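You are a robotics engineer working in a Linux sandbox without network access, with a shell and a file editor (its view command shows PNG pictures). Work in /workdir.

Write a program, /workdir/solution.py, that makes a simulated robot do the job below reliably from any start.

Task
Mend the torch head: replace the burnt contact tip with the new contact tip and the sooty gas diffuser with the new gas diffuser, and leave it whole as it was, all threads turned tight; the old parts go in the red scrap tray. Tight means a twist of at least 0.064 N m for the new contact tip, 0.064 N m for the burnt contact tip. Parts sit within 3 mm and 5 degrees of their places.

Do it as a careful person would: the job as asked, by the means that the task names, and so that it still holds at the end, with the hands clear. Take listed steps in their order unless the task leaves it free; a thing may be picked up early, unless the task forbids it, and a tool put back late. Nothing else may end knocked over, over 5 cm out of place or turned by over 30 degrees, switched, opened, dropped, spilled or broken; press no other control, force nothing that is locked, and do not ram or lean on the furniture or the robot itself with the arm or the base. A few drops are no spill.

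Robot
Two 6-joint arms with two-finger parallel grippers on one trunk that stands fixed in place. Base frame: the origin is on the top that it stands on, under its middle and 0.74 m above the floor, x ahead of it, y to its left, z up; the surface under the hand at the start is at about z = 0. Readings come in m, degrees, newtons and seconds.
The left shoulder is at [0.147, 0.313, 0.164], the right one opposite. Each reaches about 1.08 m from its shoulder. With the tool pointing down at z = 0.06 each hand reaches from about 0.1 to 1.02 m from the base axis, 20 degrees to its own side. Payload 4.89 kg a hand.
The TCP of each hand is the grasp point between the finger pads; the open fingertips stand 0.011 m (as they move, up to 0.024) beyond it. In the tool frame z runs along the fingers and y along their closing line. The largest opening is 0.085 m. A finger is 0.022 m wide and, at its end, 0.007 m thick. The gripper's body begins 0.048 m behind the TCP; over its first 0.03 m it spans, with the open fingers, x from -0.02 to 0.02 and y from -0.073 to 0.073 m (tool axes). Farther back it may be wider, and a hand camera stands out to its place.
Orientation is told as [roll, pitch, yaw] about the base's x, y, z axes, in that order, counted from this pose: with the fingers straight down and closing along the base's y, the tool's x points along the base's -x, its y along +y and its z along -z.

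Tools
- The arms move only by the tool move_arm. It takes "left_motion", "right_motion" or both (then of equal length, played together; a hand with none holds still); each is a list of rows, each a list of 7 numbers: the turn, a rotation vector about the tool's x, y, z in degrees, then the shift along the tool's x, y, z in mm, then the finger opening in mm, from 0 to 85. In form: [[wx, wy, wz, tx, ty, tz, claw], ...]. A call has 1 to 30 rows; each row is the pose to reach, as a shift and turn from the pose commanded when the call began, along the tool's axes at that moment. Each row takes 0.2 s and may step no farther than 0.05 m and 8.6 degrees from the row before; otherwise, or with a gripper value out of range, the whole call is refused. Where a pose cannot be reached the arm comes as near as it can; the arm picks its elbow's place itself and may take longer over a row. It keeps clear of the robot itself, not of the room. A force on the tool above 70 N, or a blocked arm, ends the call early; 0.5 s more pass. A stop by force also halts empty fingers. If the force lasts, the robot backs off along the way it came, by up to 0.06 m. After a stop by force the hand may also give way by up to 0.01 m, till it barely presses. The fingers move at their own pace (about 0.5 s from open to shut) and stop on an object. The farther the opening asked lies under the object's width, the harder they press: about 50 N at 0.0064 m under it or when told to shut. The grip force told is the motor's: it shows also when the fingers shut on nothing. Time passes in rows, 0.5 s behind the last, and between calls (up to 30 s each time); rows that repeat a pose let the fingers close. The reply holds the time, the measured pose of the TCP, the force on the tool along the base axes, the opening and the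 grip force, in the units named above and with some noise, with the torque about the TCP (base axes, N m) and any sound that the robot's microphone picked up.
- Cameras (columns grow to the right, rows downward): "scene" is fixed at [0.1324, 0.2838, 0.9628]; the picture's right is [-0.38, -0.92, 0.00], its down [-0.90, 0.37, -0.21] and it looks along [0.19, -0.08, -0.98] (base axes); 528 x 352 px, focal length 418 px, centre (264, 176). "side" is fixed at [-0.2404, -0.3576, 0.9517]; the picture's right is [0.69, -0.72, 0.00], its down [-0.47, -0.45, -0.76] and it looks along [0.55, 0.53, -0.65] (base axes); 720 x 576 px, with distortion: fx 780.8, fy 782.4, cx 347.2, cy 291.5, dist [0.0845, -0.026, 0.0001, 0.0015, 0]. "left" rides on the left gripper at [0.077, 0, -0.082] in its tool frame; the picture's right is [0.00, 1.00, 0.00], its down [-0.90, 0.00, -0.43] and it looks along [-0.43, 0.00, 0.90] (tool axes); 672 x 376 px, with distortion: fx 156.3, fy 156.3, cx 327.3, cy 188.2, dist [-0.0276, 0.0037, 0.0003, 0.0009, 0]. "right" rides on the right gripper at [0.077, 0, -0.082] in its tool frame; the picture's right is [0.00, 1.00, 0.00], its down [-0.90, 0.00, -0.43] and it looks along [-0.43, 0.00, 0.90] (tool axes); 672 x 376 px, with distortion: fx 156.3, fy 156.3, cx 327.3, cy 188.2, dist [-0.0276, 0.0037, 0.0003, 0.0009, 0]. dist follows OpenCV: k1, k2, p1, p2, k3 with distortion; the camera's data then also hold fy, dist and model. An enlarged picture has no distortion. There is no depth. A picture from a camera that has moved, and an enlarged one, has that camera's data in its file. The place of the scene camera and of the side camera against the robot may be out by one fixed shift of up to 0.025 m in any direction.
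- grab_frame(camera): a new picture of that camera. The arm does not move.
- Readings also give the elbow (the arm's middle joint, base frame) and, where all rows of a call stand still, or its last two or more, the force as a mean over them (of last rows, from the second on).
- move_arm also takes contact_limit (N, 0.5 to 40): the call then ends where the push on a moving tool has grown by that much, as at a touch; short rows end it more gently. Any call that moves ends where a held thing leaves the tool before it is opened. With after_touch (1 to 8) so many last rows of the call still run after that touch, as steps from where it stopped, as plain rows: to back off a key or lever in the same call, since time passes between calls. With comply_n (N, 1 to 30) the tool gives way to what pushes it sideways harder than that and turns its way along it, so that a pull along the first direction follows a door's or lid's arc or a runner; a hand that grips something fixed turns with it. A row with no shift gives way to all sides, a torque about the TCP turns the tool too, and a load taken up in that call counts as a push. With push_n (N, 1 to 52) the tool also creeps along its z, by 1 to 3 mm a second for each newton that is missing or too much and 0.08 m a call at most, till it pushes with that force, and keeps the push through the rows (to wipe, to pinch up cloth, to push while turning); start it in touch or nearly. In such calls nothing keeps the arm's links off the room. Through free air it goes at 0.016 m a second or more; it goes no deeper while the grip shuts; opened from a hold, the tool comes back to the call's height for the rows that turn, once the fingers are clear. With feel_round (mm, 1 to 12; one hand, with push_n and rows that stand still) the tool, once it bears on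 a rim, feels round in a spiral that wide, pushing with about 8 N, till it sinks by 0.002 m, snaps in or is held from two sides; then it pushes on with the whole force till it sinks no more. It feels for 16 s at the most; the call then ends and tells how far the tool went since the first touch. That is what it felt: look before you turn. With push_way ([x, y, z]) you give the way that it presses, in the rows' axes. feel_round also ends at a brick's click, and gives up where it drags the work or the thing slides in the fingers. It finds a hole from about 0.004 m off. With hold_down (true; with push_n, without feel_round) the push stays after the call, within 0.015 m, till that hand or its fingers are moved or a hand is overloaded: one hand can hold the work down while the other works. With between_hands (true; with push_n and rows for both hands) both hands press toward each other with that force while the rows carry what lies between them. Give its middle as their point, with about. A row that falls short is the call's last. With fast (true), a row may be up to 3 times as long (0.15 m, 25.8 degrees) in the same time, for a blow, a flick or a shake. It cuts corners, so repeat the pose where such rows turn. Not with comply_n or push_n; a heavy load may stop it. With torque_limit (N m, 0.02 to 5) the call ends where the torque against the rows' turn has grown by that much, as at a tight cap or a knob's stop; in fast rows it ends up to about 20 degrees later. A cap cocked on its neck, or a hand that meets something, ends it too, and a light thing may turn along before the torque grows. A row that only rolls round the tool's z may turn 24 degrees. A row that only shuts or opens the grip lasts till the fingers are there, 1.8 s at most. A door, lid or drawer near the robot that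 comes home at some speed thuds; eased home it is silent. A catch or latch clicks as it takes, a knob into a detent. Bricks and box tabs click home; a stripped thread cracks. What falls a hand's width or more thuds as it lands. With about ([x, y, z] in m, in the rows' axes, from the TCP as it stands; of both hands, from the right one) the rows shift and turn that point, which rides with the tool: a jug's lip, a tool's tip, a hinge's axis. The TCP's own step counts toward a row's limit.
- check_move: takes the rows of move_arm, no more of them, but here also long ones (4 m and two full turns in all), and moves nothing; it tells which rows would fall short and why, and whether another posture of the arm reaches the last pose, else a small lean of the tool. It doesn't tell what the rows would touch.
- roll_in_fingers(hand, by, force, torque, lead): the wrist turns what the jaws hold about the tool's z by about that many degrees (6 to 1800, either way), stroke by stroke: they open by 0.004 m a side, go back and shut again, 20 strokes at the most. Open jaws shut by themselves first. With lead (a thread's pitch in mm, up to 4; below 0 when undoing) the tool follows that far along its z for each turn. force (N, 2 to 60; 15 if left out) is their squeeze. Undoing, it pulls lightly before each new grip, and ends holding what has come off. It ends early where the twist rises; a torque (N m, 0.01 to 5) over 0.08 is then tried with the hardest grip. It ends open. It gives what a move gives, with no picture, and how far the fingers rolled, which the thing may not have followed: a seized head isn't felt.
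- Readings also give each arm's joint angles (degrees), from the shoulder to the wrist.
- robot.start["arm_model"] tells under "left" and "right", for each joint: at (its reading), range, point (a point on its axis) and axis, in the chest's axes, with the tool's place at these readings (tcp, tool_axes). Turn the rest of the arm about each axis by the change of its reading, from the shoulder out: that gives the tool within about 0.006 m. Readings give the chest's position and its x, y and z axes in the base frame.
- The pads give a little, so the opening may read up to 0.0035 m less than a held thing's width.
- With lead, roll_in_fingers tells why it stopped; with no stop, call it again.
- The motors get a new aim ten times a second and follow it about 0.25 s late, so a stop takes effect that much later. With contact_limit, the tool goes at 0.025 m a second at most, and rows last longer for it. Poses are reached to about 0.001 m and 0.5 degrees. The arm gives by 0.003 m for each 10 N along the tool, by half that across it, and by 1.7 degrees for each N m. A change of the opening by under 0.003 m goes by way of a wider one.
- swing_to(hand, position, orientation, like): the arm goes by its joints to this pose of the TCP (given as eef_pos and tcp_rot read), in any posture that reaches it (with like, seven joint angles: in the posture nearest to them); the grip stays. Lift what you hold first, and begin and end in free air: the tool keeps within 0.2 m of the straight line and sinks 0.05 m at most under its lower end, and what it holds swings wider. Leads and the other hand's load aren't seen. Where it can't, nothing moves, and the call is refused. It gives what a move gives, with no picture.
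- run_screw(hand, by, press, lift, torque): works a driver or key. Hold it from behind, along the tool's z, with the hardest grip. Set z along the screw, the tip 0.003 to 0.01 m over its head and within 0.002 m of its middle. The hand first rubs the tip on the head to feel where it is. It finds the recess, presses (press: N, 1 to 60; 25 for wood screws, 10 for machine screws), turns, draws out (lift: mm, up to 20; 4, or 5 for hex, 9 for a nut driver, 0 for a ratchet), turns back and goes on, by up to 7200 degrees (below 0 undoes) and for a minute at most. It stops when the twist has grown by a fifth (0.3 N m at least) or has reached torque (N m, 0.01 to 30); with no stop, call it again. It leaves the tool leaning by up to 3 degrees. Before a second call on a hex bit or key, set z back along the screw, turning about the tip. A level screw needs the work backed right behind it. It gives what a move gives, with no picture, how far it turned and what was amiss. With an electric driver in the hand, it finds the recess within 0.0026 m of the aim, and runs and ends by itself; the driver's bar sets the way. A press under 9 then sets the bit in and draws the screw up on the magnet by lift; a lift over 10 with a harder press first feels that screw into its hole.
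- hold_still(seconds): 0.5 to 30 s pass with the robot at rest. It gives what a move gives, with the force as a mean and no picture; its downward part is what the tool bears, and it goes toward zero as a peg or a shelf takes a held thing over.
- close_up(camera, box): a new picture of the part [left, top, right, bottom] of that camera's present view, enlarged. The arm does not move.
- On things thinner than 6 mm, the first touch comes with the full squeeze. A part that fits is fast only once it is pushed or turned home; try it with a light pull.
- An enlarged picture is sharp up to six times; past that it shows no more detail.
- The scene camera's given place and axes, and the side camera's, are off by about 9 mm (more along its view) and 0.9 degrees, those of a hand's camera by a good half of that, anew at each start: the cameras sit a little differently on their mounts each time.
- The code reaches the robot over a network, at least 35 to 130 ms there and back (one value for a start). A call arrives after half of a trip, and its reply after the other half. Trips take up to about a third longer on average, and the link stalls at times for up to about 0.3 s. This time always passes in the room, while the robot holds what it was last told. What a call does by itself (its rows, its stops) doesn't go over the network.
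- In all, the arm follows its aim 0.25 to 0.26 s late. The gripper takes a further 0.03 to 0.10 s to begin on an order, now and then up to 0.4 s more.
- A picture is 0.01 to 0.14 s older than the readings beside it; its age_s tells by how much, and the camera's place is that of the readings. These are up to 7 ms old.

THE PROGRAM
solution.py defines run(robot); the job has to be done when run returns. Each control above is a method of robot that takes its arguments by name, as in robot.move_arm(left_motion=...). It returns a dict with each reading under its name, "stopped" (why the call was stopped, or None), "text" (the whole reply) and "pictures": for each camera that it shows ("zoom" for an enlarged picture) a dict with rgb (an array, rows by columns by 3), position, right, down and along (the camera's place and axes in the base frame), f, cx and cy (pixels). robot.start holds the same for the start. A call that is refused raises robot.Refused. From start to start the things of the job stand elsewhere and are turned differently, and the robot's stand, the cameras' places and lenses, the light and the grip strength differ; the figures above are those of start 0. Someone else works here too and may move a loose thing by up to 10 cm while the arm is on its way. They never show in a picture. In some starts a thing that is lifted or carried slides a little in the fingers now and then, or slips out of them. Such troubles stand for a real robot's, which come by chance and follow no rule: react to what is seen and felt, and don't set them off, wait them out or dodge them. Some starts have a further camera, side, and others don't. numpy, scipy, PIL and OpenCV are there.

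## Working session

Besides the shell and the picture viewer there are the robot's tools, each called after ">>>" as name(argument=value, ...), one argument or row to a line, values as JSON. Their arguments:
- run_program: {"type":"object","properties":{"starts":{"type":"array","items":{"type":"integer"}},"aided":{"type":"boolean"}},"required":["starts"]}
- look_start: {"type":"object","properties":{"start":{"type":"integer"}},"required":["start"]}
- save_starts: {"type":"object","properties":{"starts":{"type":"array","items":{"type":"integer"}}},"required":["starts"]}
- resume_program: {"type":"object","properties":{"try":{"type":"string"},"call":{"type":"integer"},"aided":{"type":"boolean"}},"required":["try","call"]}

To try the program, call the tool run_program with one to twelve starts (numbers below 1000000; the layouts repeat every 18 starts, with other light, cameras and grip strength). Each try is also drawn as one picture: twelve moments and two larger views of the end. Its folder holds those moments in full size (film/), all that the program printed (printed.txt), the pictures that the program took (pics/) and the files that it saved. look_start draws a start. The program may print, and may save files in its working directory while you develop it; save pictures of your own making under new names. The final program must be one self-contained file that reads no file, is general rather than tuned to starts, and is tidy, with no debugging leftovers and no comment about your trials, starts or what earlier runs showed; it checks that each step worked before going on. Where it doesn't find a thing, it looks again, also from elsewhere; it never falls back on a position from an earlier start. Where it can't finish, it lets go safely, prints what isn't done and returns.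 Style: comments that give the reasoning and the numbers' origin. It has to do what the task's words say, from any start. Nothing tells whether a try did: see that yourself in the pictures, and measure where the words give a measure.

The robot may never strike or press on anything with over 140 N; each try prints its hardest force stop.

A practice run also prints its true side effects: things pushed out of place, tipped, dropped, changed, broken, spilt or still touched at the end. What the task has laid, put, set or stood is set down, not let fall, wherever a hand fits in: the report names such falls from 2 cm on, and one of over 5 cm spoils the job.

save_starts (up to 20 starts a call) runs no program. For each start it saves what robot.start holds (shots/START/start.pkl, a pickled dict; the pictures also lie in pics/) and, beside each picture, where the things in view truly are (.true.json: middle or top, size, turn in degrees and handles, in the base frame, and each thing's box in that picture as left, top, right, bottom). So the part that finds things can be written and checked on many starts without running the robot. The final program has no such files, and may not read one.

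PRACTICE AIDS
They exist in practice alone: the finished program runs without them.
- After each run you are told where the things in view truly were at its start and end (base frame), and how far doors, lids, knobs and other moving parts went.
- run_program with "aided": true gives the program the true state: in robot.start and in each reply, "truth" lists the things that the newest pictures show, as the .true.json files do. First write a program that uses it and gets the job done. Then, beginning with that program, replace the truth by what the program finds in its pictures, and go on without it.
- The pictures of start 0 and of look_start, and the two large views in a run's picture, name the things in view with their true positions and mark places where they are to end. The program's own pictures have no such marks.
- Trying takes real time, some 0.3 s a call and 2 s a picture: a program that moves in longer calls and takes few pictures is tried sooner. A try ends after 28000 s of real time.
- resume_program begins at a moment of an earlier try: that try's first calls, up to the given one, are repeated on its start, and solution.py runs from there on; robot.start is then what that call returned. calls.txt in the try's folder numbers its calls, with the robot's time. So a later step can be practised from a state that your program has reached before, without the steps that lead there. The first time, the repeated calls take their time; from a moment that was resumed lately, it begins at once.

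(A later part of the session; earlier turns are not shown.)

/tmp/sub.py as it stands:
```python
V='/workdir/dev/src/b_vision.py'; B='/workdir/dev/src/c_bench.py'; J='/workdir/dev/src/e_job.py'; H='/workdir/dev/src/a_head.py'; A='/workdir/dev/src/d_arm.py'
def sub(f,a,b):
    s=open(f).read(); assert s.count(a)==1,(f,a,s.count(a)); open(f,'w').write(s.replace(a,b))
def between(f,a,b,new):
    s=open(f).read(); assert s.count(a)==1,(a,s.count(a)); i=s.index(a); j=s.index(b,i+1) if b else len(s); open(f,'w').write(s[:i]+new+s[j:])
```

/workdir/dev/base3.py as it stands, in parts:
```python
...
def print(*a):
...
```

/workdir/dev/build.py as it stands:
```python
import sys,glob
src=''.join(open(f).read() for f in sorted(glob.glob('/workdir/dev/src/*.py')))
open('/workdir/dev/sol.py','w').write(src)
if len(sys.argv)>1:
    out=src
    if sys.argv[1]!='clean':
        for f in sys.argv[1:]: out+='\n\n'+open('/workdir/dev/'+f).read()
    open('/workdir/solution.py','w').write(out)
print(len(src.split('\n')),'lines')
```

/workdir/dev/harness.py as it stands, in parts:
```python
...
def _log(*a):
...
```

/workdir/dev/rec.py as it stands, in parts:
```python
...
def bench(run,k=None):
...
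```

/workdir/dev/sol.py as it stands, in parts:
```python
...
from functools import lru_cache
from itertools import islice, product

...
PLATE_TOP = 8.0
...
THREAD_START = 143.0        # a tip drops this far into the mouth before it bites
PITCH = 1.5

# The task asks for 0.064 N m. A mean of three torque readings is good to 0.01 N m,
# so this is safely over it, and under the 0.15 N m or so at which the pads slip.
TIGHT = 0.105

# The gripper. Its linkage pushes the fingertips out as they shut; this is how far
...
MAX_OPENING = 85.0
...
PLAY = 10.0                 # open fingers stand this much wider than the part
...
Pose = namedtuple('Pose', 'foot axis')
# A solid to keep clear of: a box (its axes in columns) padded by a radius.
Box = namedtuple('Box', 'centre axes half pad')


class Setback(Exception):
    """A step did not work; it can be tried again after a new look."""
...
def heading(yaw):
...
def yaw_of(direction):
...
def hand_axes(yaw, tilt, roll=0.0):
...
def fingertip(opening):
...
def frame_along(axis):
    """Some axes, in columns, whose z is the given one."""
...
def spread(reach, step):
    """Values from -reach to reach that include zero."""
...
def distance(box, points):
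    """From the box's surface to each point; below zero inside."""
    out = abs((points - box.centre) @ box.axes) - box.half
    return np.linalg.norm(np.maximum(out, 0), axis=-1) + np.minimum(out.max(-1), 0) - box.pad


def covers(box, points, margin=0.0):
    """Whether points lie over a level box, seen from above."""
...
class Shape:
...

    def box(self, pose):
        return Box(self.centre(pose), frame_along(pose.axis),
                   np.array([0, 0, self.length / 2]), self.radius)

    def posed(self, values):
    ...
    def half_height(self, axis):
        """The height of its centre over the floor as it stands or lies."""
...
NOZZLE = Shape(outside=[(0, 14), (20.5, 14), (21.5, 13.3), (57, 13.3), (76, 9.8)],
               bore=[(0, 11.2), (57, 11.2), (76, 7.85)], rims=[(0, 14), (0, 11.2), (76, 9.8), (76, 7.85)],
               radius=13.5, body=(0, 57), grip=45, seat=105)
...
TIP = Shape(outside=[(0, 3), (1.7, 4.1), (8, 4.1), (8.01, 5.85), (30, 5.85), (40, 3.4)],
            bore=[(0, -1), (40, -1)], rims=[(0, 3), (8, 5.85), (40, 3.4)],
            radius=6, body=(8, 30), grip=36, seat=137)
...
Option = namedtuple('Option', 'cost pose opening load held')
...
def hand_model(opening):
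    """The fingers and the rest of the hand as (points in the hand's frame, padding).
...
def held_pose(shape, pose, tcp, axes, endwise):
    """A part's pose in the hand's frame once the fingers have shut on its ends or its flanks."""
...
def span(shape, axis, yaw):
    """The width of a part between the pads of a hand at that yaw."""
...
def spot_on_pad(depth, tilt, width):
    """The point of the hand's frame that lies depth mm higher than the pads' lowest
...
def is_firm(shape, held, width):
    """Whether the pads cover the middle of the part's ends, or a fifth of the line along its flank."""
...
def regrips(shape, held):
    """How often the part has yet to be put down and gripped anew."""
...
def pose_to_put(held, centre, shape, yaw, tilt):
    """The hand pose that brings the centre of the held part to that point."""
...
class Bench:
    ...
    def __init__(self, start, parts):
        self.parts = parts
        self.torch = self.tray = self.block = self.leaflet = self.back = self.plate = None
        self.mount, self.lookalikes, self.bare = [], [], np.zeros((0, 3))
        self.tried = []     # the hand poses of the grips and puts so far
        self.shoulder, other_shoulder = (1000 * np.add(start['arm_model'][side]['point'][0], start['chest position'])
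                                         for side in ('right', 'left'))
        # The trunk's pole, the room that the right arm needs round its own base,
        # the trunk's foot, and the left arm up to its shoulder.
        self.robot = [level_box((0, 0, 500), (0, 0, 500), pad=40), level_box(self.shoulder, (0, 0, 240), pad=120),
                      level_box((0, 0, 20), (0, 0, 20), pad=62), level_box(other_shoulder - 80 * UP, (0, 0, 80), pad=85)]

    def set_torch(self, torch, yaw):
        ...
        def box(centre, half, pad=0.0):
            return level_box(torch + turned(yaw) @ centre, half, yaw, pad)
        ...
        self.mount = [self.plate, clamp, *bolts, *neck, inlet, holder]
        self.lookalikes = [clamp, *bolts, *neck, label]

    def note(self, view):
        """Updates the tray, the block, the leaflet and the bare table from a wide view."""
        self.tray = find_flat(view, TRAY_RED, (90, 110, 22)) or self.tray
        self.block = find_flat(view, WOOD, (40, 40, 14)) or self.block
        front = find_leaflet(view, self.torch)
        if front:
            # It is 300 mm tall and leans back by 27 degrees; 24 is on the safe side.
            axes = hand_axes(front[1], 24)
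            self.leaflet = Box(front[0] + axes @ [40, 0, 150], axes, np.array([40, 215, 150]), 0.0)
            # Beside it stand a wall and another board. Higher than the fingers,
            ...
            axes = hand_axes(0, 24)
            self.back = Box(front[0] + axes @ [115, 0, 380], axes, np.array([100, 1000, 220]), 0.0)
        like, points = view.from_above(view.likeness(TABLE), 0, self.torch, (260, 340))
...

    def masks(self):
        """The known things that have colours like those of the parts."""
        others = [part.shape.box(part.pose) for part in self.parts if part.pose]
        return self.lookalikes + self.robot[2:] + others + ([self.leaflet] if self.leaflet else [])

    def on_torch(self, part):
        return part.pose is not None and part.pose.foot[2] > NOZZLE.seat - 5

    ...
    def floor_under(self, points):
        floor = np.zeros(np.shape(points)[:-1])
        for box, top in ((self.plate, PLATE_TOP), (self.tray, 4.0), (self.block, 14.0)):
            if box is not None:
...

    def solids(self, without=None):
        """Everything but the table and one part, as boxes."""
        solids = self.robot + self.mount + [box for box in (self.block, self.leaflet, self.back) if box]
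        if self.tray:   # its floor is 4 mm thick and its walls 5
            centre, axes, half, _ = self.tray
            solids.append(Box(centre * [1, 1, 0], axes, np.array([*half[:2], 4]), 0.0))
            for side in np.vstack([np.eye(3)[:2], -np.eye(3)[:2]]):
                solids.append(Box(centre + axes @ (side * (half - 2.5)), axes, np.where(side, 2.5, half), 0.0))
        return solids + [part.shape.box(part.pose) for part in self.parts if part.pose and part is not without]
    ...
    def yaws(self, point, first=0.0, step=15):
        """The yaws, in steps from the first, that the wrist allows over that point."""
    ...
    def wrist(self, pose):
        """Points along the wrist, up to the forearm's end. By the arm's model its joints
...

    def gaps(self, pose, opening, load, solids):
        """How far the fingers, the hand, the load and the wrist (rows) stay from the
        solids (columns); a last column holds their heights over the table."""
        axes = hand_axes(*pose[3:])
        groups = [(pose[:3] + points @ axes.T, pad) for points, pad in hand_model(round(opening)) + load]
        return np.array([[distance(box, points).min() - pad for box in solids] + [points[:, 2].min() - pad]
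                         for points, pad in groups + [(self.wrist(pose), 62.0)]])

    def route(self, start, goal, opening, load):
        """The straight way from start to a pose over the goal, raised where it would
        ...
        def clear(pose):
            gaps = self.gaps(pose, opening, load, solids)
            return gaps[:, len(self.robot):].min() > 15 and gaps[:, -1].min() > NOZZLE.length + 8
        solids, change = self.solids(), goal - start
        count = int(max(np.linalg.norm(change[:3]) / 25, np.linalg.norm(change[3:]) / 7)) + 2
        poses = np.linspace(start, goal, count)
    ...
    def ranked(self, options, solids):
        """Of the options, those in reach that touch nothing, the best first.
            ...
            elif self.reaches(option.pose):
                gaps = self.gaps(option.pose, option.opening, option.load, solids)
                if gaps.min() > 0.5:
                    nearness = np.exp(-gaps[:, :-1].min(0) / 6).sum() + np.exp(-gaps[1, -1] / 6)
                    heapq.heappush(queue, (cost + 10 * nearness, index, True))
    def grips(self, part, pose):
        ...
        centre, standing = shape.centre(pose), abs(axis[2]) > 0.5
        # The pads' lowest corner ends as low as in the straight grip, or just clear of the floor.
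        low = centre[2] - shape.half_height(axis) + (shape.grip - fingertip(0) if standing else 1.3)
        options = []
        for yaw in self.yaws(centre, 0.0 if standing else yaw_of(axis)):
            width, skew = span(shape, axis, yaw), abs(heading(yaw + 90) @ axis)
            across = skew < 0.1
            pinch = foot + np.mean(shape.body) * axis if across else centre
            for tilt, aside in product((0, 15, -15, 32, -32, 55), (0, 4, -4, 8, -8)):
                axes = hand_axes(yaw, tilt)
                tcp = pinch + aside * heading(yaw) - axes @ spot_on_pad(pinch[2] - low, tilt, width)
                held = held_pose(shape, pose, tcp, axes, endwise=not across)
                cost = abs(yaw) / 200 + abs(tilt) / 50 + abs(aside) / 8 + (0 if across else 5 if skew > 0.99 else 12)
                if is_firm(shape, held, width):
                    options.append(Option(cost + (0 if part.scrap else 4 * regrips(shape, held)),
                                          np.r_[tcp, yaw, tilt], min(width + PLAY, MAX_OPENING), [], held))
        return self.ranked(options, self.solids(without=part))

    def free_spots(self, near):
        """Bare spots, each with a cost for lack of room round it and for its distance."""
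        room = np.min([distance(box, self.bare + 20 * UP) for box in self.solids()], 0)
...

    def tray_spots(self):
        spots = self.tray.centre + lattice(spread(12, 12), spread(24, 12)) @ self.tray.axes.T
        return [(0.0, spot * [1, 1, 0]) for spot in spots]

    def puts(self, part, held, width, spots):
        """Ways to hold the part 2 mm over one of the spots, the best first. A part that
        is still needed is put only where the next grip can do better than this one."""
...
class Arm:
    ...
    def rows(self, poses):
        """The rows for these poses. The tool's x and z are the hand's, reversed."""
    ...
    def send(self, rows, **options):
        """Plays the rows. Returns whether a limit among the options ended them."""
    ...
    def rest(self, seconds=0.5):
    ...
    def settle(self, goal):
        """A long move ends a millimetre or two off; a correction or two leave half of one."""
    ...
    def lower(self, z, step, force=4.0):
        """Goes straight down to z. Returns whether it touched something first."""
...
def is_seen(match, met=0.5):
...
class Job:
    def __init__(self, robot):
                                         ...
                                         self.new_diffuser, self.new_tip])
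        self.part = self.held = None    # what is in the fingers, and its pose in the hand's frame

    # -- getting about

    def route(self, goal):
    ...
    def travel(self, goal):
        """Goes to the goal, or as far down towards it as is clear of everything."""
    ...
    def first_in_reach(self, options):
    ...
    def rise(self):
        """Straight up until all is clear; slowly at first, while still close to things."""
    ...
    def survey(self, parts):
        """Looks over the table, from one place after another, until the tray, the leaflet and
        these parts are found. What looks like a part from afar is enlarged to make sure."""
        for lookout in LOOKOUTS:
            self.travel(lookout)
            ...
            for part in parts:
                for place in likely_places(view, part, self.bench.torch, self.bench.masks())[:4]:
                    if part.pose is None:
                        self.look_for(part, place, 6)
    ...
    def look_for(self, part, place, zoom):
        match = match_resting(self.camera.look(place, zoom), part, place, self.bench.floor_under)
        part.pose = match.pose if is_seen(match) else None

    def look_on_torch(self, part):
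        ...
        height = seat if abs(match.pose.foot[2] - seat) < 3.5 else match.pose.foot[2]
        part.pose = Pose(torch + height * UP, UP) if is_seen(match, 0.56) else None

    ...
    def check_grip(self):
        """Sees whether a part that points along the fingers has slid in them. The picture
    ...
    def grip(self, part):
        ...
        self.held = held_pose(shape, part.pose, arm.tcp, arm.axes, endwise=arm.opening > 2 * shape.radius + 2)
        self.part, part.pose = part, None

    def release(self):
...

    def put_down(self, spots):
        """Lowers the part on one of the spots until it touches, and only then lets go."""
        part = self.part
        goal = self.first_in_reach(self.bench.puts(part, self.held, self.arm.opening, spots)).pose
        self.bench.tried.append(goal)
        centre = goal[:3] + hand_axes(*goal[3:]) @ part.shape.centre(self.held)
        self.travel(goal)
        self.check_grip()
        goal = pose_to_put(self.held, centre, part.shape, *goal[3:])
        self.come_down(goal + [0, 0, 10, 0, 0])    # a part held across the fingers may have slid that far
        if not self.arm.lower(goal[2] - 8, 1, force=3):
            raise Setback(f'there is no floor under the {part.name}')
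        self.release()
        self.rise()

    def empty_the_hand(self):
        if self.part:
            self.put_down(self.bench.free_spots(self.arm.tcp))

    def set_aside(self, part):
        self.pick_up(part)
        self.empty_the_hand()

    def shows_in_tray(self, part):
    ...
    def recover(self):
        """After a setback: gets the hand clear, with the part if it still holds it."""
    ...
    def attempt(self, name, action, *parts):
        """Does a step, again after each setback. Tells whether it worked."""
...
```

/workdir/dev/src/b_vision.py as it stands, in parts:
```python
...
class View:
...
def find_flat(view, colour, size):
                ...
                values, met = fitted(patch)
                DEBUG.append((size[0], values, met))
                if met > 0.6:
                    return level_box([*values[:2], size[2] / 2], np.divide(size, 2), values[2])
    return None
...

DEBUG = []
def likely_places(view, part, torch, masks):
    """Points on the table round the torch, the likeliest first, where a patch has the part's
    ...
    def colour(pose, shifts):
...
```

```bash
cd /workdir && cp -r dev/src dev/src_v3 && cat > /tmp/ed1.py <<'EOF'
import sys; sys.path.insert(0,'/tmp')
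from sub import *
# 0
sub(V,"""                DEBUG.append((size[0], values, met))
                if met > 0.6:
""","""                if met > 0.42:  # true boxes give 0.5 or more, shadows of that size 0.35 at most
""")
sub(V,"DEBUG = []\n","")
sub(B,"""            # It is 300 mm tall and leans back by 27 degrees; 24 is on the safe side.
            axes = hand_axes(front[1], 24)
""","""            # It is 300 mm tall and leans back by 27 degrees; 26 is on the safe side.
            axes = hand_axes(front[1], 26)
""")
# cylinders
sub(H,"""# A solid to keep clear of: a box (its axes in columns) padded by a radius.
Box = namedtuple('Box', 'centre axes half pad')
""","""# A solid to keep clear of: a box (its axes in columns), or the cylinder along z
# inside it if it is round, padded by a radius.
Box = namedtuple('Box', 'centre axes half pad round', defaults=(0.0, False))
""")
sub(H,"""    out = abs((points - box.centre) @ box.axes) - box.half
""","""    out = abs((points - box.centre) @ box.axes)
    if box.round:
        out[..., 0], out[..., 1] = np.hypot(out[..., 0], out[..., 1]), 0
    out -= box.half
""")
sub(H,"""    def box(self, pose):
        return Box(self.centre(pose), frame_along(pose.axis),
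                   np.array([0, 0, self.length / 2]), self.radius)
""","""    def box(self, pose, pad=0.5):
        half = np.array([self.radius, self.radius, self.length / 2])
        return Box(self.centre(pose), frame_along(pose.axis), half, pad, round=True)
""")
sub(B,"others = [part.shape.box(part.pose) for part in self.parts if part.pose]","others = [part.shape.box(part.pose, pad=3) for part in self.parts if part.pose]")
sub(B,"centre, axes, half, _ = self.tray","centre, axes, half = self.tray[:3]")
sub(B,"np.array([*half[:2], 4]), 0.0))","np.array([*half[:2], TRAY_FLOOR])))")
sub(B,"np.where(side, 2.5, half), 0.0))","np.where(side, 2.5, half)))")
sub(B,"np.array([40, 215, 150]), 0.0)","np.array([40, 215, 150]))")
sub(B,"np.array([100, 1000, 220]), 0.0)","np.array([100, 1000, 220]))")
sub(B,"        if self.tray:   # its floor is 4 mm thick and its walls 5\n","        if self.tray:   # its walls are 5 mm thick\n")
sub(H,"""PITCH = 1.5
""","""PITCH = 1.5

# The scrap tray and the wooden block that lies about: short side, long side, height.
TRAY_SIZE, TRAY_FLOOR = (90.0, 110.0, 22.0), 4.0
BLOCK_SIZE = (40.0, 40.0, 14.0)
""")
sub(B,"TRAY_RED, (90, 110, 22))","TRAY_RED, TRAY_SIZE)")
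sub(B,"WOOD, (40, 40, 14))","WOOD, BLOCK_SIZE)")
sub(B,"(self.tray, 4.0), (self.block, 14.0)","(self.tray, TRAY_FLOOR), (self.block, BLOCK_SIZE[2])")
# 1 grips
between(B,"        # The pads' lowest corner ends as low as in the straight grip","        return self.ranked(options, self.solids(without=part))",
"""        # The pads' lowest corner ends as low as in the straight grip, or just clear of the floor.
        # It may also stay over the plate or the block, if it is still under the part's middle.
        lowest = centre[2] - shape.half_height(axis) + (shape.grip - fingertip(0) if standing else 1.3)
        lows = [lowest] + [z for z in np.add((PLATE_TOP, BLOCK_SIZE[2]), 1.3) if lowest < z < centre[2] - 1.5]
        options = []
        for yaw in self.yaws(centre, 0.0 if standing else yaw_of(axis)):
            width, skew = span(shape, axis, yaw), abs(heading(yaw + 90) @ axis)
            across = skew < 0.1
            pinch = foot + np.mean(shape.body) * axis if across else centre
            for low, tilt, aside in product(lows, (0, 15, -15, 32, -32, 55), (0, 4, -4, 8, -8)):
                axes = hand_axes(yaw, tilt)
                tcp = pinch + aside * heading(yaw) - axes @ spot_on_pad(pinch[2] - low, tilt, width)
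                held = held_pose(shape, pose, tcp, axes, endwise=not across)
                cost = (abs(yaw) / 200 + abs(tilt) / 50 + abs(aside) / 8 + (low - lowest) / 4
                        + (0 if across else 5 if skew > 0.99 else 8 + 12 * skew))
                if is_firm(shape, held, width):
                    options.append(Option(cost + (0 if part.scrap else 4 * regrips(shape, held)),
                                          np.r_[tcp, yaw, tilt], min(width + PLAY, MAX_OPENING), [], held))
""")
# 3 tray spots
between(B,"    def tray_spots(self):","    def puts(",
"""    def tray_spots(self):
        \"\"\"Spots in the tray. The middle of either half is best: it leaves room for the other part.\"\"\"
        return [(abs(x) / 20 + abs(abs(y) - 22) / 8, (self.tray.centre + self.tray.axes @ [x, y, 0]) * [1, 1, 0])
                for x, y in product(spread(22, 11), spread(33, 11))]

""")
# 4
sub(B,"""        self.lookalikes = [clamp, *bolts, *neck, label]
""","""        self.lookalikes = [clamp, *bolts, *neck, label]
        self.label_spots = [label.centre + side * 20 * heading(yaw + 90) for side in (1, -1)]
""")
sub(B,"self.mount, self.lookalikes, self.bare = [], [], np.zeros((0, 3))","self.mount, self.lookalikes, self.label_spots, self.bare = [], [], [], np.zeros((0, 3))")
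sub(B,"""    def on_torch(self, part):
""","""    def has_room(self, shape, pose):
        \"\"\"Whether a part can be there, or only seems to be in the lines of the mount or the leaflet.\"\"\"
        fixed = self.mount + ([self.leaflet] if self.leaflet else [])
        return min(distance(box, shape.centre(pose)) for box in fixed) > shape.radius / 2

    def on_torch(self, part):
""")
sub(J,"""        these parts are found. What looks like a part from afar is enlarged to make sure.\"\"\"
""","""        these parts are found. What looks like a part from afar is enlarged to make sure,
        and so is the label, on which a part cannot be told by its colour.\"\"\"
""")
sub(J,"""                for place in likely_places(view, part, self.bench.torch, self.bench.masks())[:4]:
""","""                places = likely_places(view, part, self.bench.torch, self.bench.masks())
                for place in [*places[:4], *self.bench.label_spots]:
""")
sub(J,"part.pose = match.pose if is_seen(match) else None","part.pose = match.pose if is_seen(match) and self.bench.has_room(part.shape, match.pose) else None")
# 5
sub(J,"is_seen(match, 0.56)","is_seen(match, 0.62)")
# 2
between(J,"    def put_down(self, spots):","    def empty_the_hand(self):",
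"""    def put_down(self, spots):
        \"\"\"Lowers the part on one of the spots until it touches, and only then lets go.

        A touch 10 mm or more too early is either a thing that someone has put there, or
        the part hanging lower than was thought. If it comes at a second spot too, it is the part.
        \"\"\"
        arm, part = self.arm, self.part
        goal = self.first_in_reach(self.bench.puts(part, self.held, arm.opening, spots)).pose
        self.bench.tried.append(goal)
        centre = goal[:3] + hand_axes(*goal[3:]) @ part.shape.centre(self.held)
        self.travel(goal)
        self.check_grip()
        goal = pose_to_put(self.held, centre, part.shape, *goal[3:])
        arm.settle(np.r_[goal[:2], arm.tcp[2], goal[3:]])
        if not (arm.lower(goal[2] + 12, 4) or arm.lower(goal[2] - 30, 1, force=3)):
            raise Setback(f'there is no floor under the {part.name}')
        if arm.tcp[2] > goal[2] + 10 and not self.touched_early:
            self.touched_early = True
            raise Setback(f'the {part.name} met something on its way down')
        self.release()
        self.rise()

""")
sub(J,"""        self.part = self.held = None    # what is in the fingers, and its pose in the hand's frame
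""","""        self.part = self.held = None    # what is in the fingers, and its pose in the hand's frame
        self.touched_early = False      # on being put down, since it was gripped
""")
sub(J,"        self.part, part.pose = part, None\n","        self.part, part.pose, self.touched_early = part, None, False\n")
EOF
python3 /tmp/ed1.py && python3 dev/build.py && cat dev/off.py | head -60
```

```text
1588 lines
import pickle,time,sys
from sol import *
from data import load,sheet
np.set_printoptions(precision=2,suppress=True,linewidth=170)
FLIP=np.diag([-1.,1,-1])
RUNS=['012_start%d'%k for k in (0,1,2,5,7,10,13,16)]+['014_start%d'%k for k in (2,3,5)]
def parts():
    return {'shroud nozzle':Part('nozzle',NOZZLE,STEEL),'sooty gas diffuser':Part('sd',DIFFUSER,SOOT,True),'burnt contact tip':Part('bt',TIP,BURNT,True),'new gas diffuser':Part('nd',DIFFUSER,CERAMIC),'new contact tip':Part('nt',TIP,COPPER)}
def tr(s,name):
    for t in s['truth'] or []:
        if t['name']==name and 'centre' in t: return t
def mk(s,mount,white=None,own=False):
    return View(s['pic'],np.zeros(3) if own else 1000*s['p'],np.eye(3) if own else s['R']@FLIP,mount,white)
def setup(run):
    S=load(run); s=[x for x in S if x['tag']=='survey2'][0]; H=s['R']@FLIP; pic=s['pic']
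    mount=(H.T@(1000*pic['position']-1000*s['p']),np.array([pic[a] for a in ('right','down','along')])@H)
    v=mk(s,mount); labels=find_labels(v,v.aim(),(260,400))
    views=[mk(x,mount) for x in S if x['tag']=='cal']
    m,label,top=calibrate(views,mount,labels[0])
    whites=[white_of(x,label) for x in views]
    start=pickle.load(open('/workdir/shots/0/start.pkl','rb'))
    b=Bench(start,[]); b.set_torch(top*[1,1,0],label[2])
    return S,m,np.max(whites,0),b,dict(n=len(labels),label=label,top=top,whites=np.array(whites),w0=white_of(mk(s,m),label),dm=m[0]-mount[0])
def draw(v,part,pose,txt='',sc=3):
    P,T=part.shape.outline(pose,v.eye); P=pose.foot+P@frame_along(pose.axis).T
    uv=v.project(P); c=uv.mean(0); h=int(max(np.ptp(uv,axis=0))/2+15); sc=300/(2*h)
    M=np.array([[sc,0,-(c[0]-h)*sc],[0,sc,-(c[1]-h)*sc]],float)
    im=np.clip(cv2.warpAffine(v.rgb,M,(300,300),flags=cv2.INTER_CUBIC)*1.35,0,255).astype(np.uint8)
    for p in uv@M[:,:2].T+M[:,2]: cv2.circle(im,(int(p[0]*16),int(p[1]*16)),12,(0,255,0),-1,cv2.LINE_AA,4)
    cv2.putText(im,txt,(2,12),0,0.42,(255,255,0),1)
    return im

CAL=pickle.load(open('/workdir/dev/cal.pkl','rb'))
def quick(run):
    m,white,torch,yaw=CAL[run]; b=Bench(pickle.load(open('/workdir/shots/0/start.pkl','rb')),[]); b.set_torch(torch,yaw)
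    return load(run),m,white,b
```

```bash
cd /workdir && cat > /tmp/ed2.py <<'EOF'
import sys; sys.path.insert(0,'/tmp')
from sub import *
between(B,"    def gaps(self, pose, opening, load, solids):","    def route(",
'''    def gaps(self, pose, opening, load, solids):
        """For the fingers, the rest of the hand, the load and the wrist in turn: how far
        they stay from each of the solids and, last, their height over the table."""
        axes = hand_axes(*pose[3:])
        groups = [(pose[:3] + points @ axes.T, pad) for points, pad in hand_model(round(opening)) + load]
        for points, pad in groups + [(self.wrist(pose), 62.0)]:
            yield np.array([distance(box, points).min() for box in solids] + [points[:, 2].min()]) - pad

''')
sub(B,"""            gaps = self.gaps(pose, opening, load, solids)
            return gaps[:, len(self.robot):].min() > 15 and gaps[:, -1].min() > NOZZLE.length + 8
        solids, change = self.solids(), goal - start
""","""            return all(gaps.min() > 15 and gaps[-1] > NOZZLE.length + 8
                       for gaps in self.gaps(pose, opening, load, solids))
        solids, change = self.solids()[len(self.robot):], goal - start    # the arm itself minds the robot
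""")
sub(B,"""                gaps = self.gaps(option.pose, option.opening, option.load, solids)
                if gaps.min() > 0.5:
                    nearness""","""                rows = self.gaps(option.pose, option.opening, option.load, solids)
                gaps = np.array(list(takewhile(lambda row: row.min() > 0.5, rows)))
                if len(gaps) == 3 + len(option.load):
                    nearness""")
sub(H,"from itertools import islice, product","from itertools import islice, product, takewhile")
EOF
python3 /tmp/ed2.py && python3 dev/build.py && export OMP_NUM_THREADS=1 && (timeout 500 python3 dev/chain.py 1 40 > /tmp/c1.txt & timeout 500 python3 dev/chain.py 2 40 > /tmp/c2.txt; wait; cat /tmp/c1.txt /tmp/c2.txt)
```

```text
1589 lines
012_start2 nd at [-22. 122.  14.] dir 90 ['NOGRIP']
014_start2 bt at [76.  2. 14.] dir 81 ['NOGRIP']
012_start16 sd at [101.  30.  10.] dir 133 ['NOGRIP']
014_start2 bt at [62. 48. 14.] dir 91 ['NOGRIP']
014_start2 nt at [67. 70.  6.] dir -22 ['NOGRIP']
012_start0 nd at [  3. -20.  18.] dir -35 ['NOGRIP']
012_start2 nt at [111. -80.   6.] dir 104 ['NOGRIP']
014_start3 sd at [144. 229.  10.] dir -175 ['NOGRIP']
014_start3 bt at [-68. 120.  10.] dir -137 ['NOGRIP']
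012_start0 bt at [ 96. -43.   6.] dir 59 ['NOGRIP']
012_start2 bt at [ 83. -36.  14.] dir -173 ['NOGRIP']
012_start13 bt at [ 0. -8. 14.] dir -174 ['NOGRIP']
012_start0 bt at [ 6. 25. 14.] dir 145 ['NOGRIP']
012_start13 nt at [ 4. 10. 14.] dir 57 ['NOGRIP']
```

```bash
cd /workdir && export OMP_NUM_THREADS=1 && timeout 300 python3 -m cProfile -s tottime dev/chain.py 1 4 | head -32 | cut -c1-150
```

```text
7 ('new', 'Epgpg')
1 ('new', 'Spgpg')
3 ('new', 'gpg')
1 ('new', 'gpgpg')
1 ('scrap', 'Ep')
1 ('scrap', 'Sp')
6 ('scrap', 'gp')
time mean 3.1 max 5.3
         19710285 function calls (19693789 primitive calls) in 67.517 seconds

   Ordered by: internal time

   ncalls  tottime  percall  cumtime  percall filename:lineno(function)
  1232710   15.234    0.000   15.234    0.000 {method 'reduce' of 'numpy.ufunc' objects}
   309511   10.020    0.000   26.884    0.000 sol.py:139(distance)
   156244    4.925    0.000    6.070    0.000 sol.py:98(hand_axes)
   421236    3.360    0.000    8.683    0.000 _linalg.py:2623(norm)
    86910    1.780    0.000    2.473    0.000 _index_tricks_impl.py:344(__getitem__)
       64    1.565    0.024   21.696    0.339 sol.py:895(grips)
    65760    1.410    0.000    4.211    0.000 sol.py:673(held_pose)
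   181590    1.326    0.000    1.531    0.000 sol.py:86(heading)
    20155    1.041    0.000   31.025    0.002 sol.py:847(gaps)
    65760    1.035    0.000    4.289    0.000 sol.py:713(is_firm)
    65760    0.961    0.000    1.924    0.000 sol.py:704(spot_on_pad)
  1066788    0.961    0.000    0.961    0.000 {built-in method builtins.abs}
      130    0.788    0.006    0.788    0.006 {imdecode}
    51646    0.743    0.000    1.004    0.000 _stride_tricks_impl.py:340(_broadcast_to)
   768585    0.733    0.000    0.733    0.000 {built-in method numpy.array}
   101031    0.724    0.000    1.209    0.000 sol.py:148(covers)
    16504    0.722    0.000    4.599    0.000 sol.py:834(wrist)
    21669    0.714    0.000    2.196    0.000 numeric.py:1556(cross)
      372    0.701    0.002    0.701    0.002 sol.py:287(project)
```

```bash
cd /workdir && cat > dev/stress.py <<'EOF'
# ======== development only: lets parts fall again and again, and takes them up
LIMIT[0] = 2200
def _run(robot):
    rng = np.random.default_rng(int(robot.start['pictures']['right']['rgb'].sum()))
    job = Job(robot); arm, b = job.arm, job.bench
    for step in [('left', job.clear_the_way), ('torch', job.measure_torch), ('stock', job.take_stock)]:
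        assert job.attempt(*step)
    homes = [job.new_tip.pose.foot, job.new_diffuser.pose.foot]
    def drop(part):
        ends = [b.torch, [b.tray.centre, *homes, b.free_spots(b.torch)[0][1]][rng.integers(4)]]
        if rng.random() < .5: ends.reverse()
        job.travel(np.r_[ends[0][:2], 100, arm.pose[3:]])
        way = job.route(np.r_[ends[1][:2], 100, arm.pose[3:]])[1:21]
        j = int(rng.integers(0, max(len(way) - 2, 1))); rows = arm.rows(way)[:j + 4]
        rows += [list(rows[-1])] * 2
        for r in rows[j:j + 2]: r[6] = min(85, arm.opening + 8)
        _log(f'  INJECTED drop of the {part.name} in row {j} of {len(way)}')
        arm.send(rows); arm.rest()
    def cycle(part, n):
        for k in range(n):
            try: drop(part)
            except Setback as e: _log('  (dropped)', e)
            job.recover()
            t = _STATE['t']; ok = job.attempt('PICK', job.pick_up, part)
            if ok and not part.scrap and rng.random() < .5: ok = job.attempt('STRAIGHTEN', job.bring_to_torch, part, 0.0)
            print('CYCLE', part.name, 'ok' if ok else 'FAILED', '%.0f..%.0f' % (t, _STATE['t']))
            if not ok:
                job.attempt('safe', job.clear_the_hand); return
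        if not job.attempt('END', job.scrap if part.scrap else job.set_aside, part):
            print('END FAILED', part.name); job.attempt('safe', job.clear_the_hand)
    for part in (job.nozzle, job.old_diffuser, job.old_tip):
        if job.attempt('off', job.take_off, part): cycle(part, 2 if part.shape is not TIP else 3)
    for part in (job.new_tip, job.new_diffuser):
        if job.attempt('take', job.pick_up, part): cycle(part, 3)
    job.attempt('clear', job.clear_the_hand)
EOF
python3 dev/build.py harness.py stress.py
```

```text
1589 lines
```

>>> run_program(
  starts=[2,3,4,7,9,13],
  aided=true,
)

```text
start 2: the program ran to its end; ended at 1417 s after 754 calls; force stops 0; side effects: tip worn was dropped, not set down; picture: runs/025_start2/film.png
truly, at the start (base frame, m): new gas diffuser middle [0.278, 0.035, 0.014], turned -47.0 degrees; new contact tip middle [0.429, -0.124, 0.02], turned 174.0 degrees; shroud nozzle middle [0.385, 0.095, 0.143], turned -90.0 degrees; burnt contact tip middle [0.385, 0.095, 0.157], turned -90.0 degrees; red scrap tray top [0.378, 0.247, 0.004], turned -70.0 degrees; torch leaflet middle [0.599, 0.004, 0.133], turned -85.0 degrees; wooden tip block middle [0.344, -0.002, 0.007], turned -100.0 degrees; red scrap tray middle [0.378, 0.247, 0.011], turned -70.0 degrees
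truly, at the end (base frame, m): new gas diffuser middle [0.064, 0.046, 0.01], turned 14.0 degrees; new contact tip middle [0.185, 0.268, 0.006], turned -59.0 degrees; shroud nozzle middle [0.215, 0.145, 0.038], turned -90.0 degrees; burnt contact tip middle [0.385, 0.069, 0.014], turned 39.0 degrees; sooty gas diffuser middle [0.381, 0.237, 0.018], turned -135.0 degrees; red scrap tray top [0.378, 0.247, 0.004], turned -70.0 degrees; wooden tip block middle [0.344, -0.002, 0.007], turned -100.0 degrees; red scrap tray middle [0.378, 0.247, 0.011], turned -70.0 degrees; torch leaflet middle [0.599, 0.004, 0.133], turned -85.0 degrees
CYCLE nozzle ok 76..79
CYCLE nozzle ok 83..83
CYCLE sooty diffuser ok 131..180
CYCLE sooty diffuser ok 184..184
CYCLE burnt tip ok 329..377
PICK: the hand met something on its way down
PICK: the hand met something on its way down
PICK: the hand met something on its way down
PICK: the hand met something on its way down
PICK: the hand met something on its way down
PICK: the hand met something on its way down
PICK: the hand met something on its way down
PICK: the hand met something on its way down
PICK: the hand met something on its way down
PICK: the hand met something on its way down
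CYCLE burnt tip FAILED 383..620
CYCLE new tip ok 663..751
CYCLE new tip ok 760..903
CYCLE new tip ok 910..956
PICK: the fingers shut to 6.8 mm on a part of 20 mm
PICK: the fingers shut to 7.8 mm on a part of 20 mm
PICK: the fingers shut to 8.4 mm on a part of 20 mm
PICK: the fingers shut to 8.5 mm on a part of 20 mm
PICK: the fingers shut to 8.7 mm on a part of 20 mm
PICK: the fingers shut to 7.5 mm on a part of 20 mm
PICK: the fingers shut to 7.5 mm on a part of 20 mm
PICK: the fingers shut to 7.5 mm on a part of 20 mm
PICK: the fingers shut to 8.7 mm on a part of 20 mm
PICK: the fingers shut to 8.1 mm on a part of 20 mm
CYCLE new diffuser FAILED 1004..1405
sim 1417 s, real 1787 s, 70 pictures

start 3: the program ran to its end; ended at 1029 s after 662 calls; force stops 0; side effects: none; picture: runs/025_start3/film.png
truly, at the start (base frame, m): new gas diffuser middle [0.204, 0.088, 0.014], turned 106.0 degrees; new contact tip middle [0.405, -0.071, 0.02], turned -29.0 degrees; shroud nozzle middle [0.385, 0.095, 0.143], turned -90.0 degrees; burnt contact tip middle [0.385, 0.095, 0.157], turned -90.0 degrees; red scrap tray top [0.299, 0.25, 0.004], turned -99.0 degrees; torch leaflet middle [0.596, 0.092, 0.133], turned -88.0 degrees
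truly, at the end (base frame, m): new gas diffuser middle [0.185, 0.085, 0.014], turned -43.0 degrees; new contact tip middle [0.324, 0.205, 0.024], turned -105.0 degrees; shroud nozzle middle [0.14, 0.244, 0.014], turned -30.0 degrees; burnt contact tip middle [0.425, 0.385, 0.006], turned 90.0 degrees; sooty gas diffuser middle [0.298, 0.25, 0.018], turned -89.0 degrees; red scrap tray top [0.299, 0.25, 0.004], turned -99.0 degrees; torch leaflet middle [0.596, 0.092, 0.133], turned -88.0 degrees; red scrap tray middle [0.299, 0.25, 0.011], turned -99.0 degrees; wooden tip block middle [0.255, -0.068, 0.007], turned -117.0 degrees
CYCLE nozzle ok 76..121
CYCLE nozzle ok 129..167
CYCLE sooty diffuser ok 216..235
CYCLE sooty diffuser ok 240..240
CYCLE burnt tip ok 397..425
CYCLE burnt tip ok 433..482
CYCLE burnt tip ok 492..532
END: the hand finds no room there
END: the hand finds no room there
END: the hand finds no room there
END: the hand finds no room there
END: the hand finds no room there
END: the hand finds no room there
END: the hand finds no room there
END: the hand finds no room there
END: the hand finds no room there
END: the hand finds no room there
END FAILED burnt tip
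CYCLE new tip ok 648..736
PICK: the hand finds no room there
PICK: the hand finds no room there
PICK: the hand finds no room there
PICK: the hand finds no room there
PICK: the hand finds no room there
PICK: the hand finds no room there
PICK: the hand finds no room there
PICK: the hand finds no room there
PICK: the hand finds no room there
PICK: the hand finds no room there
CYCLE new tip FAILED 744..826
CYCLE new diffuser ok 874..911
CYCLE new diffuser ok 920..952
CYCLE new diffuser ok 960..1003
sim 1029 s, real 1393 s, 77 pictures

start 4: the program ran to its end; ended at 1120 s after 706 calls; force stops 0; side effects: none; picture: runs/025_start4/film.png
truly, at the start (base frame, m): new gas diffuser middle [0.248, 0.13, 0.014], turned 33.0 degrees; new contact tip middle [0.366, 0.194, 0.02], turned 102.0 degrees; shroud nozzle middle [0.335, 0.095, 0.143], turned -90.0 degrees; burnt contact tip middle [0.335, 0.095, 0.157], turned -90.0 degrees; red scrap tray top [0.322, 0.29, 0.004], turned -91.0 degrees; torch leaflet middle [0.536, 0.193, 0.133], turned -88.0 degrees
truly, at the end (base frame, m): new gas diffuser middle [0.164, 0.086, 0.01], turned 0.0 degrees; new contact tip middle [0.435, -0.186, 0.006], turned 90.0 degrees; shroud nozzle middle [0.345, -0.095, 0.038], turned 81.0 degrees; burnt contact tip middle [0.165, 0.238, 0.006], turned 90.0 degrees; sooty gas diffuser middle [0.322, 0.288, 0.018], turned -90.0 degrees; red scrap tray top [0.322, 0.29, 0.004], turned -91.0 degrees; torch leaflet middle [0.536, 0.193, 0.133], turned -88.0 degrees; red scrap tray middle [0.322, 0.29, 0.011], turned -91.0 degrees
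CYCLE nozzle ok 82..123
CYCLE nozzle ok 127..127
CYCLE sooty diffuser ok 186..186
CYCLE sooty diffuser ok 193..233
CYCLE burnt tip ok 379..426
CYCLE burnt tip ok 434..482
PICK: the fingers shut to 0.2 mm on a part of 12 mm
CYCLE burnt tip ok 490..586
END: the hand finds no room there
END: the hand finds no room there
END: the hand finds no room there
END: the hand finds no room there
END: the hand finds no room there
END: the hand finds no room there
END: the hand finds no room there
END: the hand finds no room there
END: the hand finds no room there
END: the hand finds no room there
END FAILED burnt tip
CYCLE new tip ok 707..748
CYCLE new tip ok 756..846
CYCLE new tip ok 854..901
CYCLE new diffuser ok 962..1005
CYCLE new diffuser ok 1013..1054
CYCLE new diffuser ok 1060..1094
sim 1120 s, real 1474 s, 78 pictures

start 7: the program ran to its end; ended at 1407 s after 812 calls; force stops 0; side effects: none; picture: runs/025_start7/film.png
truly, at the start (base frame, m): new gas diffuser middle [0.131, -0.019, 0.014], turned 53.0 degrees; new contact tip middle [0.402, -0.143, 0.02], turned 163.0 degrees; shroud nozzle middle [0.385, 0.095, 0.143], turned -90.0 degrees; burnt contact tip middle [0.385, 0.095, 0.157], turned -90.0 degrees; red scrap tray top [0.338, 0.274, 0.004], turned -110.0 degrees; torch leaflet middle [0.62, 0.139, 0.133], turned -89.0 degrees; red scrap tray middle [0.338, 0.274, 0.011], turned -110.0 degrees
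truly, at the end (base frame, m): new gas diffuser middle [0.185, -0.034, 0.014], turned 69.0 degrees; new contact tip middle [0.155, 0.235, 0.02], turned -15.0 degrees; shroud nozzle middle [0.215, 0.085, 0.038], turned 120.0 degrees; burnt contact tip middle [0.346, 0.295, 0.01], turned 151.0 degrees; sooty gas diffuser middle [0.313, 0.254, 0.018], turned -103.0 degrees; red scrap tray top [0.338, 0.274, 0.004], turned -110.0 degrees; torch leaflet middle [0.62, 0.139, 0.133], turned -89.0 degrees; red scrap tray middle [0.338, 0.274, 0.011], turned -110.0 degrees; wooden tip block middle [0.324, -0.095, 0.007], turned -123.0 degrees
CYCLE nozzle ok 74..209
CYCLE nozzle ok 218..260
END: the part has slipped out of the fingers
CYCLE sooty diffuser ok 356..356
CYCLE sooty diffuser ok 365..401
CYCLE burnt tip ok 581..629
CYCLE burnt tip ok 636..677
CYCLE burnt tip ok 683..720
CYCLE new tip ok 791..832
CYCLE new tip ok 840..972
CYCLE new tip ok 981..1118
CYCLE new diffuser ok 1180..1225
CYCLE new diffuser ok 1232..1327
CYCLE new diffuser ok 1336..1377
sim 1407 s, real 1799 s, 90 pictures

start 9: the program ran to its end; ended at 1069 s after 661 calls; force stops 0; side effects: none; picture: runs/025_start9/film.png
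truly, at the start (base frame, m): new gas diffuser middle [0.189, 0.115, 0.014], turned -154.0 degrees; new contact tip middle [0.229, 0.121, 0.02], turned 99.0 degrees; shroud nozzle middle [0.335, 0.145, 0.143], turned -90.0 degrees; burnt contact tip middle [0.335, 0.145, 0.157], turned -90.0 degrees; red scrap tray top [0.269, 0.277, 0.004], turned -73.0 degrees; torch leaflet middle [0.57, 0.086, 0.133], turned -89.0 degrees; wooden tip block middle [0.342, -0.031, 0.007], turned -51.0 degrees; red scrap tray middle [0.269, 0.277, 0.011], turned -73.0 degrees
truly, at the end (base frame, m): 
CYCLE nozzle ok 75..78
CYCLE nozzle ok 82..82
CYCLE sooty diffuser ok 141..180
CYCLE sooty diffuser ok 189..232
PICK: the hand finds no room there
PICK: the hand finds no room there
PICK: the hand finds no room there
PICK: the hand finds no room there
PICK: the hand finds no room there
PICK: the hand finds no room there
PICK: the hand finds no room there
PICK: the hand finds no room there
PICK: the hand finds no room there
PICK: the hand finds no room there
CYCLE burnt tip FAILED 375..477
PICK: the hand finds no room there
CYCLE new tip ok 521..570
CYCLE new tip ok 577..617
CYCLE new tip ok 625..782
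CYCLE new diffuser ok 833..833
CYCLE new diffuser ok 840..940
CYCLE new diffuser ok 947..1040
sim 1069 s, real 1394 s, 72 pictures

start 13: the program ran to its end; ended at 1229 s after 683 calls; force stops 0; side effects: none; picture: runs/025_start13/film.png
truly, at the start (base frame, m): new gas diffuser middle [0.211, 0.21, 0.014], turned 35.0 degrees; new contact tip middle [0.379, 0.111, 0.028], turned -18.0 degrees; shroud nozzle middle [0.335, 0.145, 0.143], turned -90.0 degrees; burnt contact tip middle [0.335, 0.145, 0.157], turned -90.0 degrees; red scrap tray top [0.3, 0.32, 0.004], turned -113.0 degrees; torch leaflet middle [0.552, 0.207, 0.133], turned -95.0 degrees; wooden tip block middle [0.293, -0.032, 0.007], turned -93.0 degrees
truly, at the end (base frame, m): new gas diffuser middle [0.031, 0.195, 0.01], turned -1.0 degrees; new contact tip middle [0.165, -0.075, 0.02], turned -171.0 degrees; shroud nozzle middle [0.164, 0.074, 0.038], turned -90.0 degrees; burnt contact tip middle [0.287, 0.313, 0.01], turned -121.0 degrees; sooty gas diffuser middle [0.315, 0.326, 0.018], turned -89.0 degrees; red scrap tray top [0.3, 0.32, 0.004], turned -113.0 degrees; torch leaflet middle [0.552, 0.207, 0.133], turned -95.0 degrees; wooden tip block middle [0.293, -0.032, 0.007], turned -93.0 degrees; red scrap tray middle [0.3, 0.32, 0.011], turned -113.0 degrees
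CYCLE nozzle ok 78..81
CYCLE nozzle ok 86..86
CYCLE sooty diffuser ok 140..188
CYCLE sooty diffuser ok 197..243
CYCLE burnt tip ok 385..451
CYCLE burnt tip ok 458..500
CYCLE burnt tip ok 506..506
CYCLE new tip ok 573..730
CYCLE new tip ok 734..734
CYCLE new tip ok 737..740
PICK: the fingers shut to 8.2 mm on a part of 20 mm
PICK: the fingers shut to 8.8 mm on a part of 20 mm
PICK: the fingers shut to 8.2 mm on a part of 20 mm
PICK: the fingers shut to 7.8 mm on a part of 20 mm
PICK: the fingers shut to 7.7 mm on a part of 20 mm
PICK: the fingers shut to 7.1 mm on a part of 20 mm
PICK: the fingers shut to 8.5 mm on a part of 20 mm
PICK: the fingers shut to 9.0 mm on a part of 20 mm
PICK: the fingers shut to 8.0 mm on a part of 20 mm
PICK: the fingers shut to 8.1 mm on a part of 20 mm
CYCLE new diffuser FAILED 798..1214
sim 1228 s, real 1542 s, 68 pictures
```

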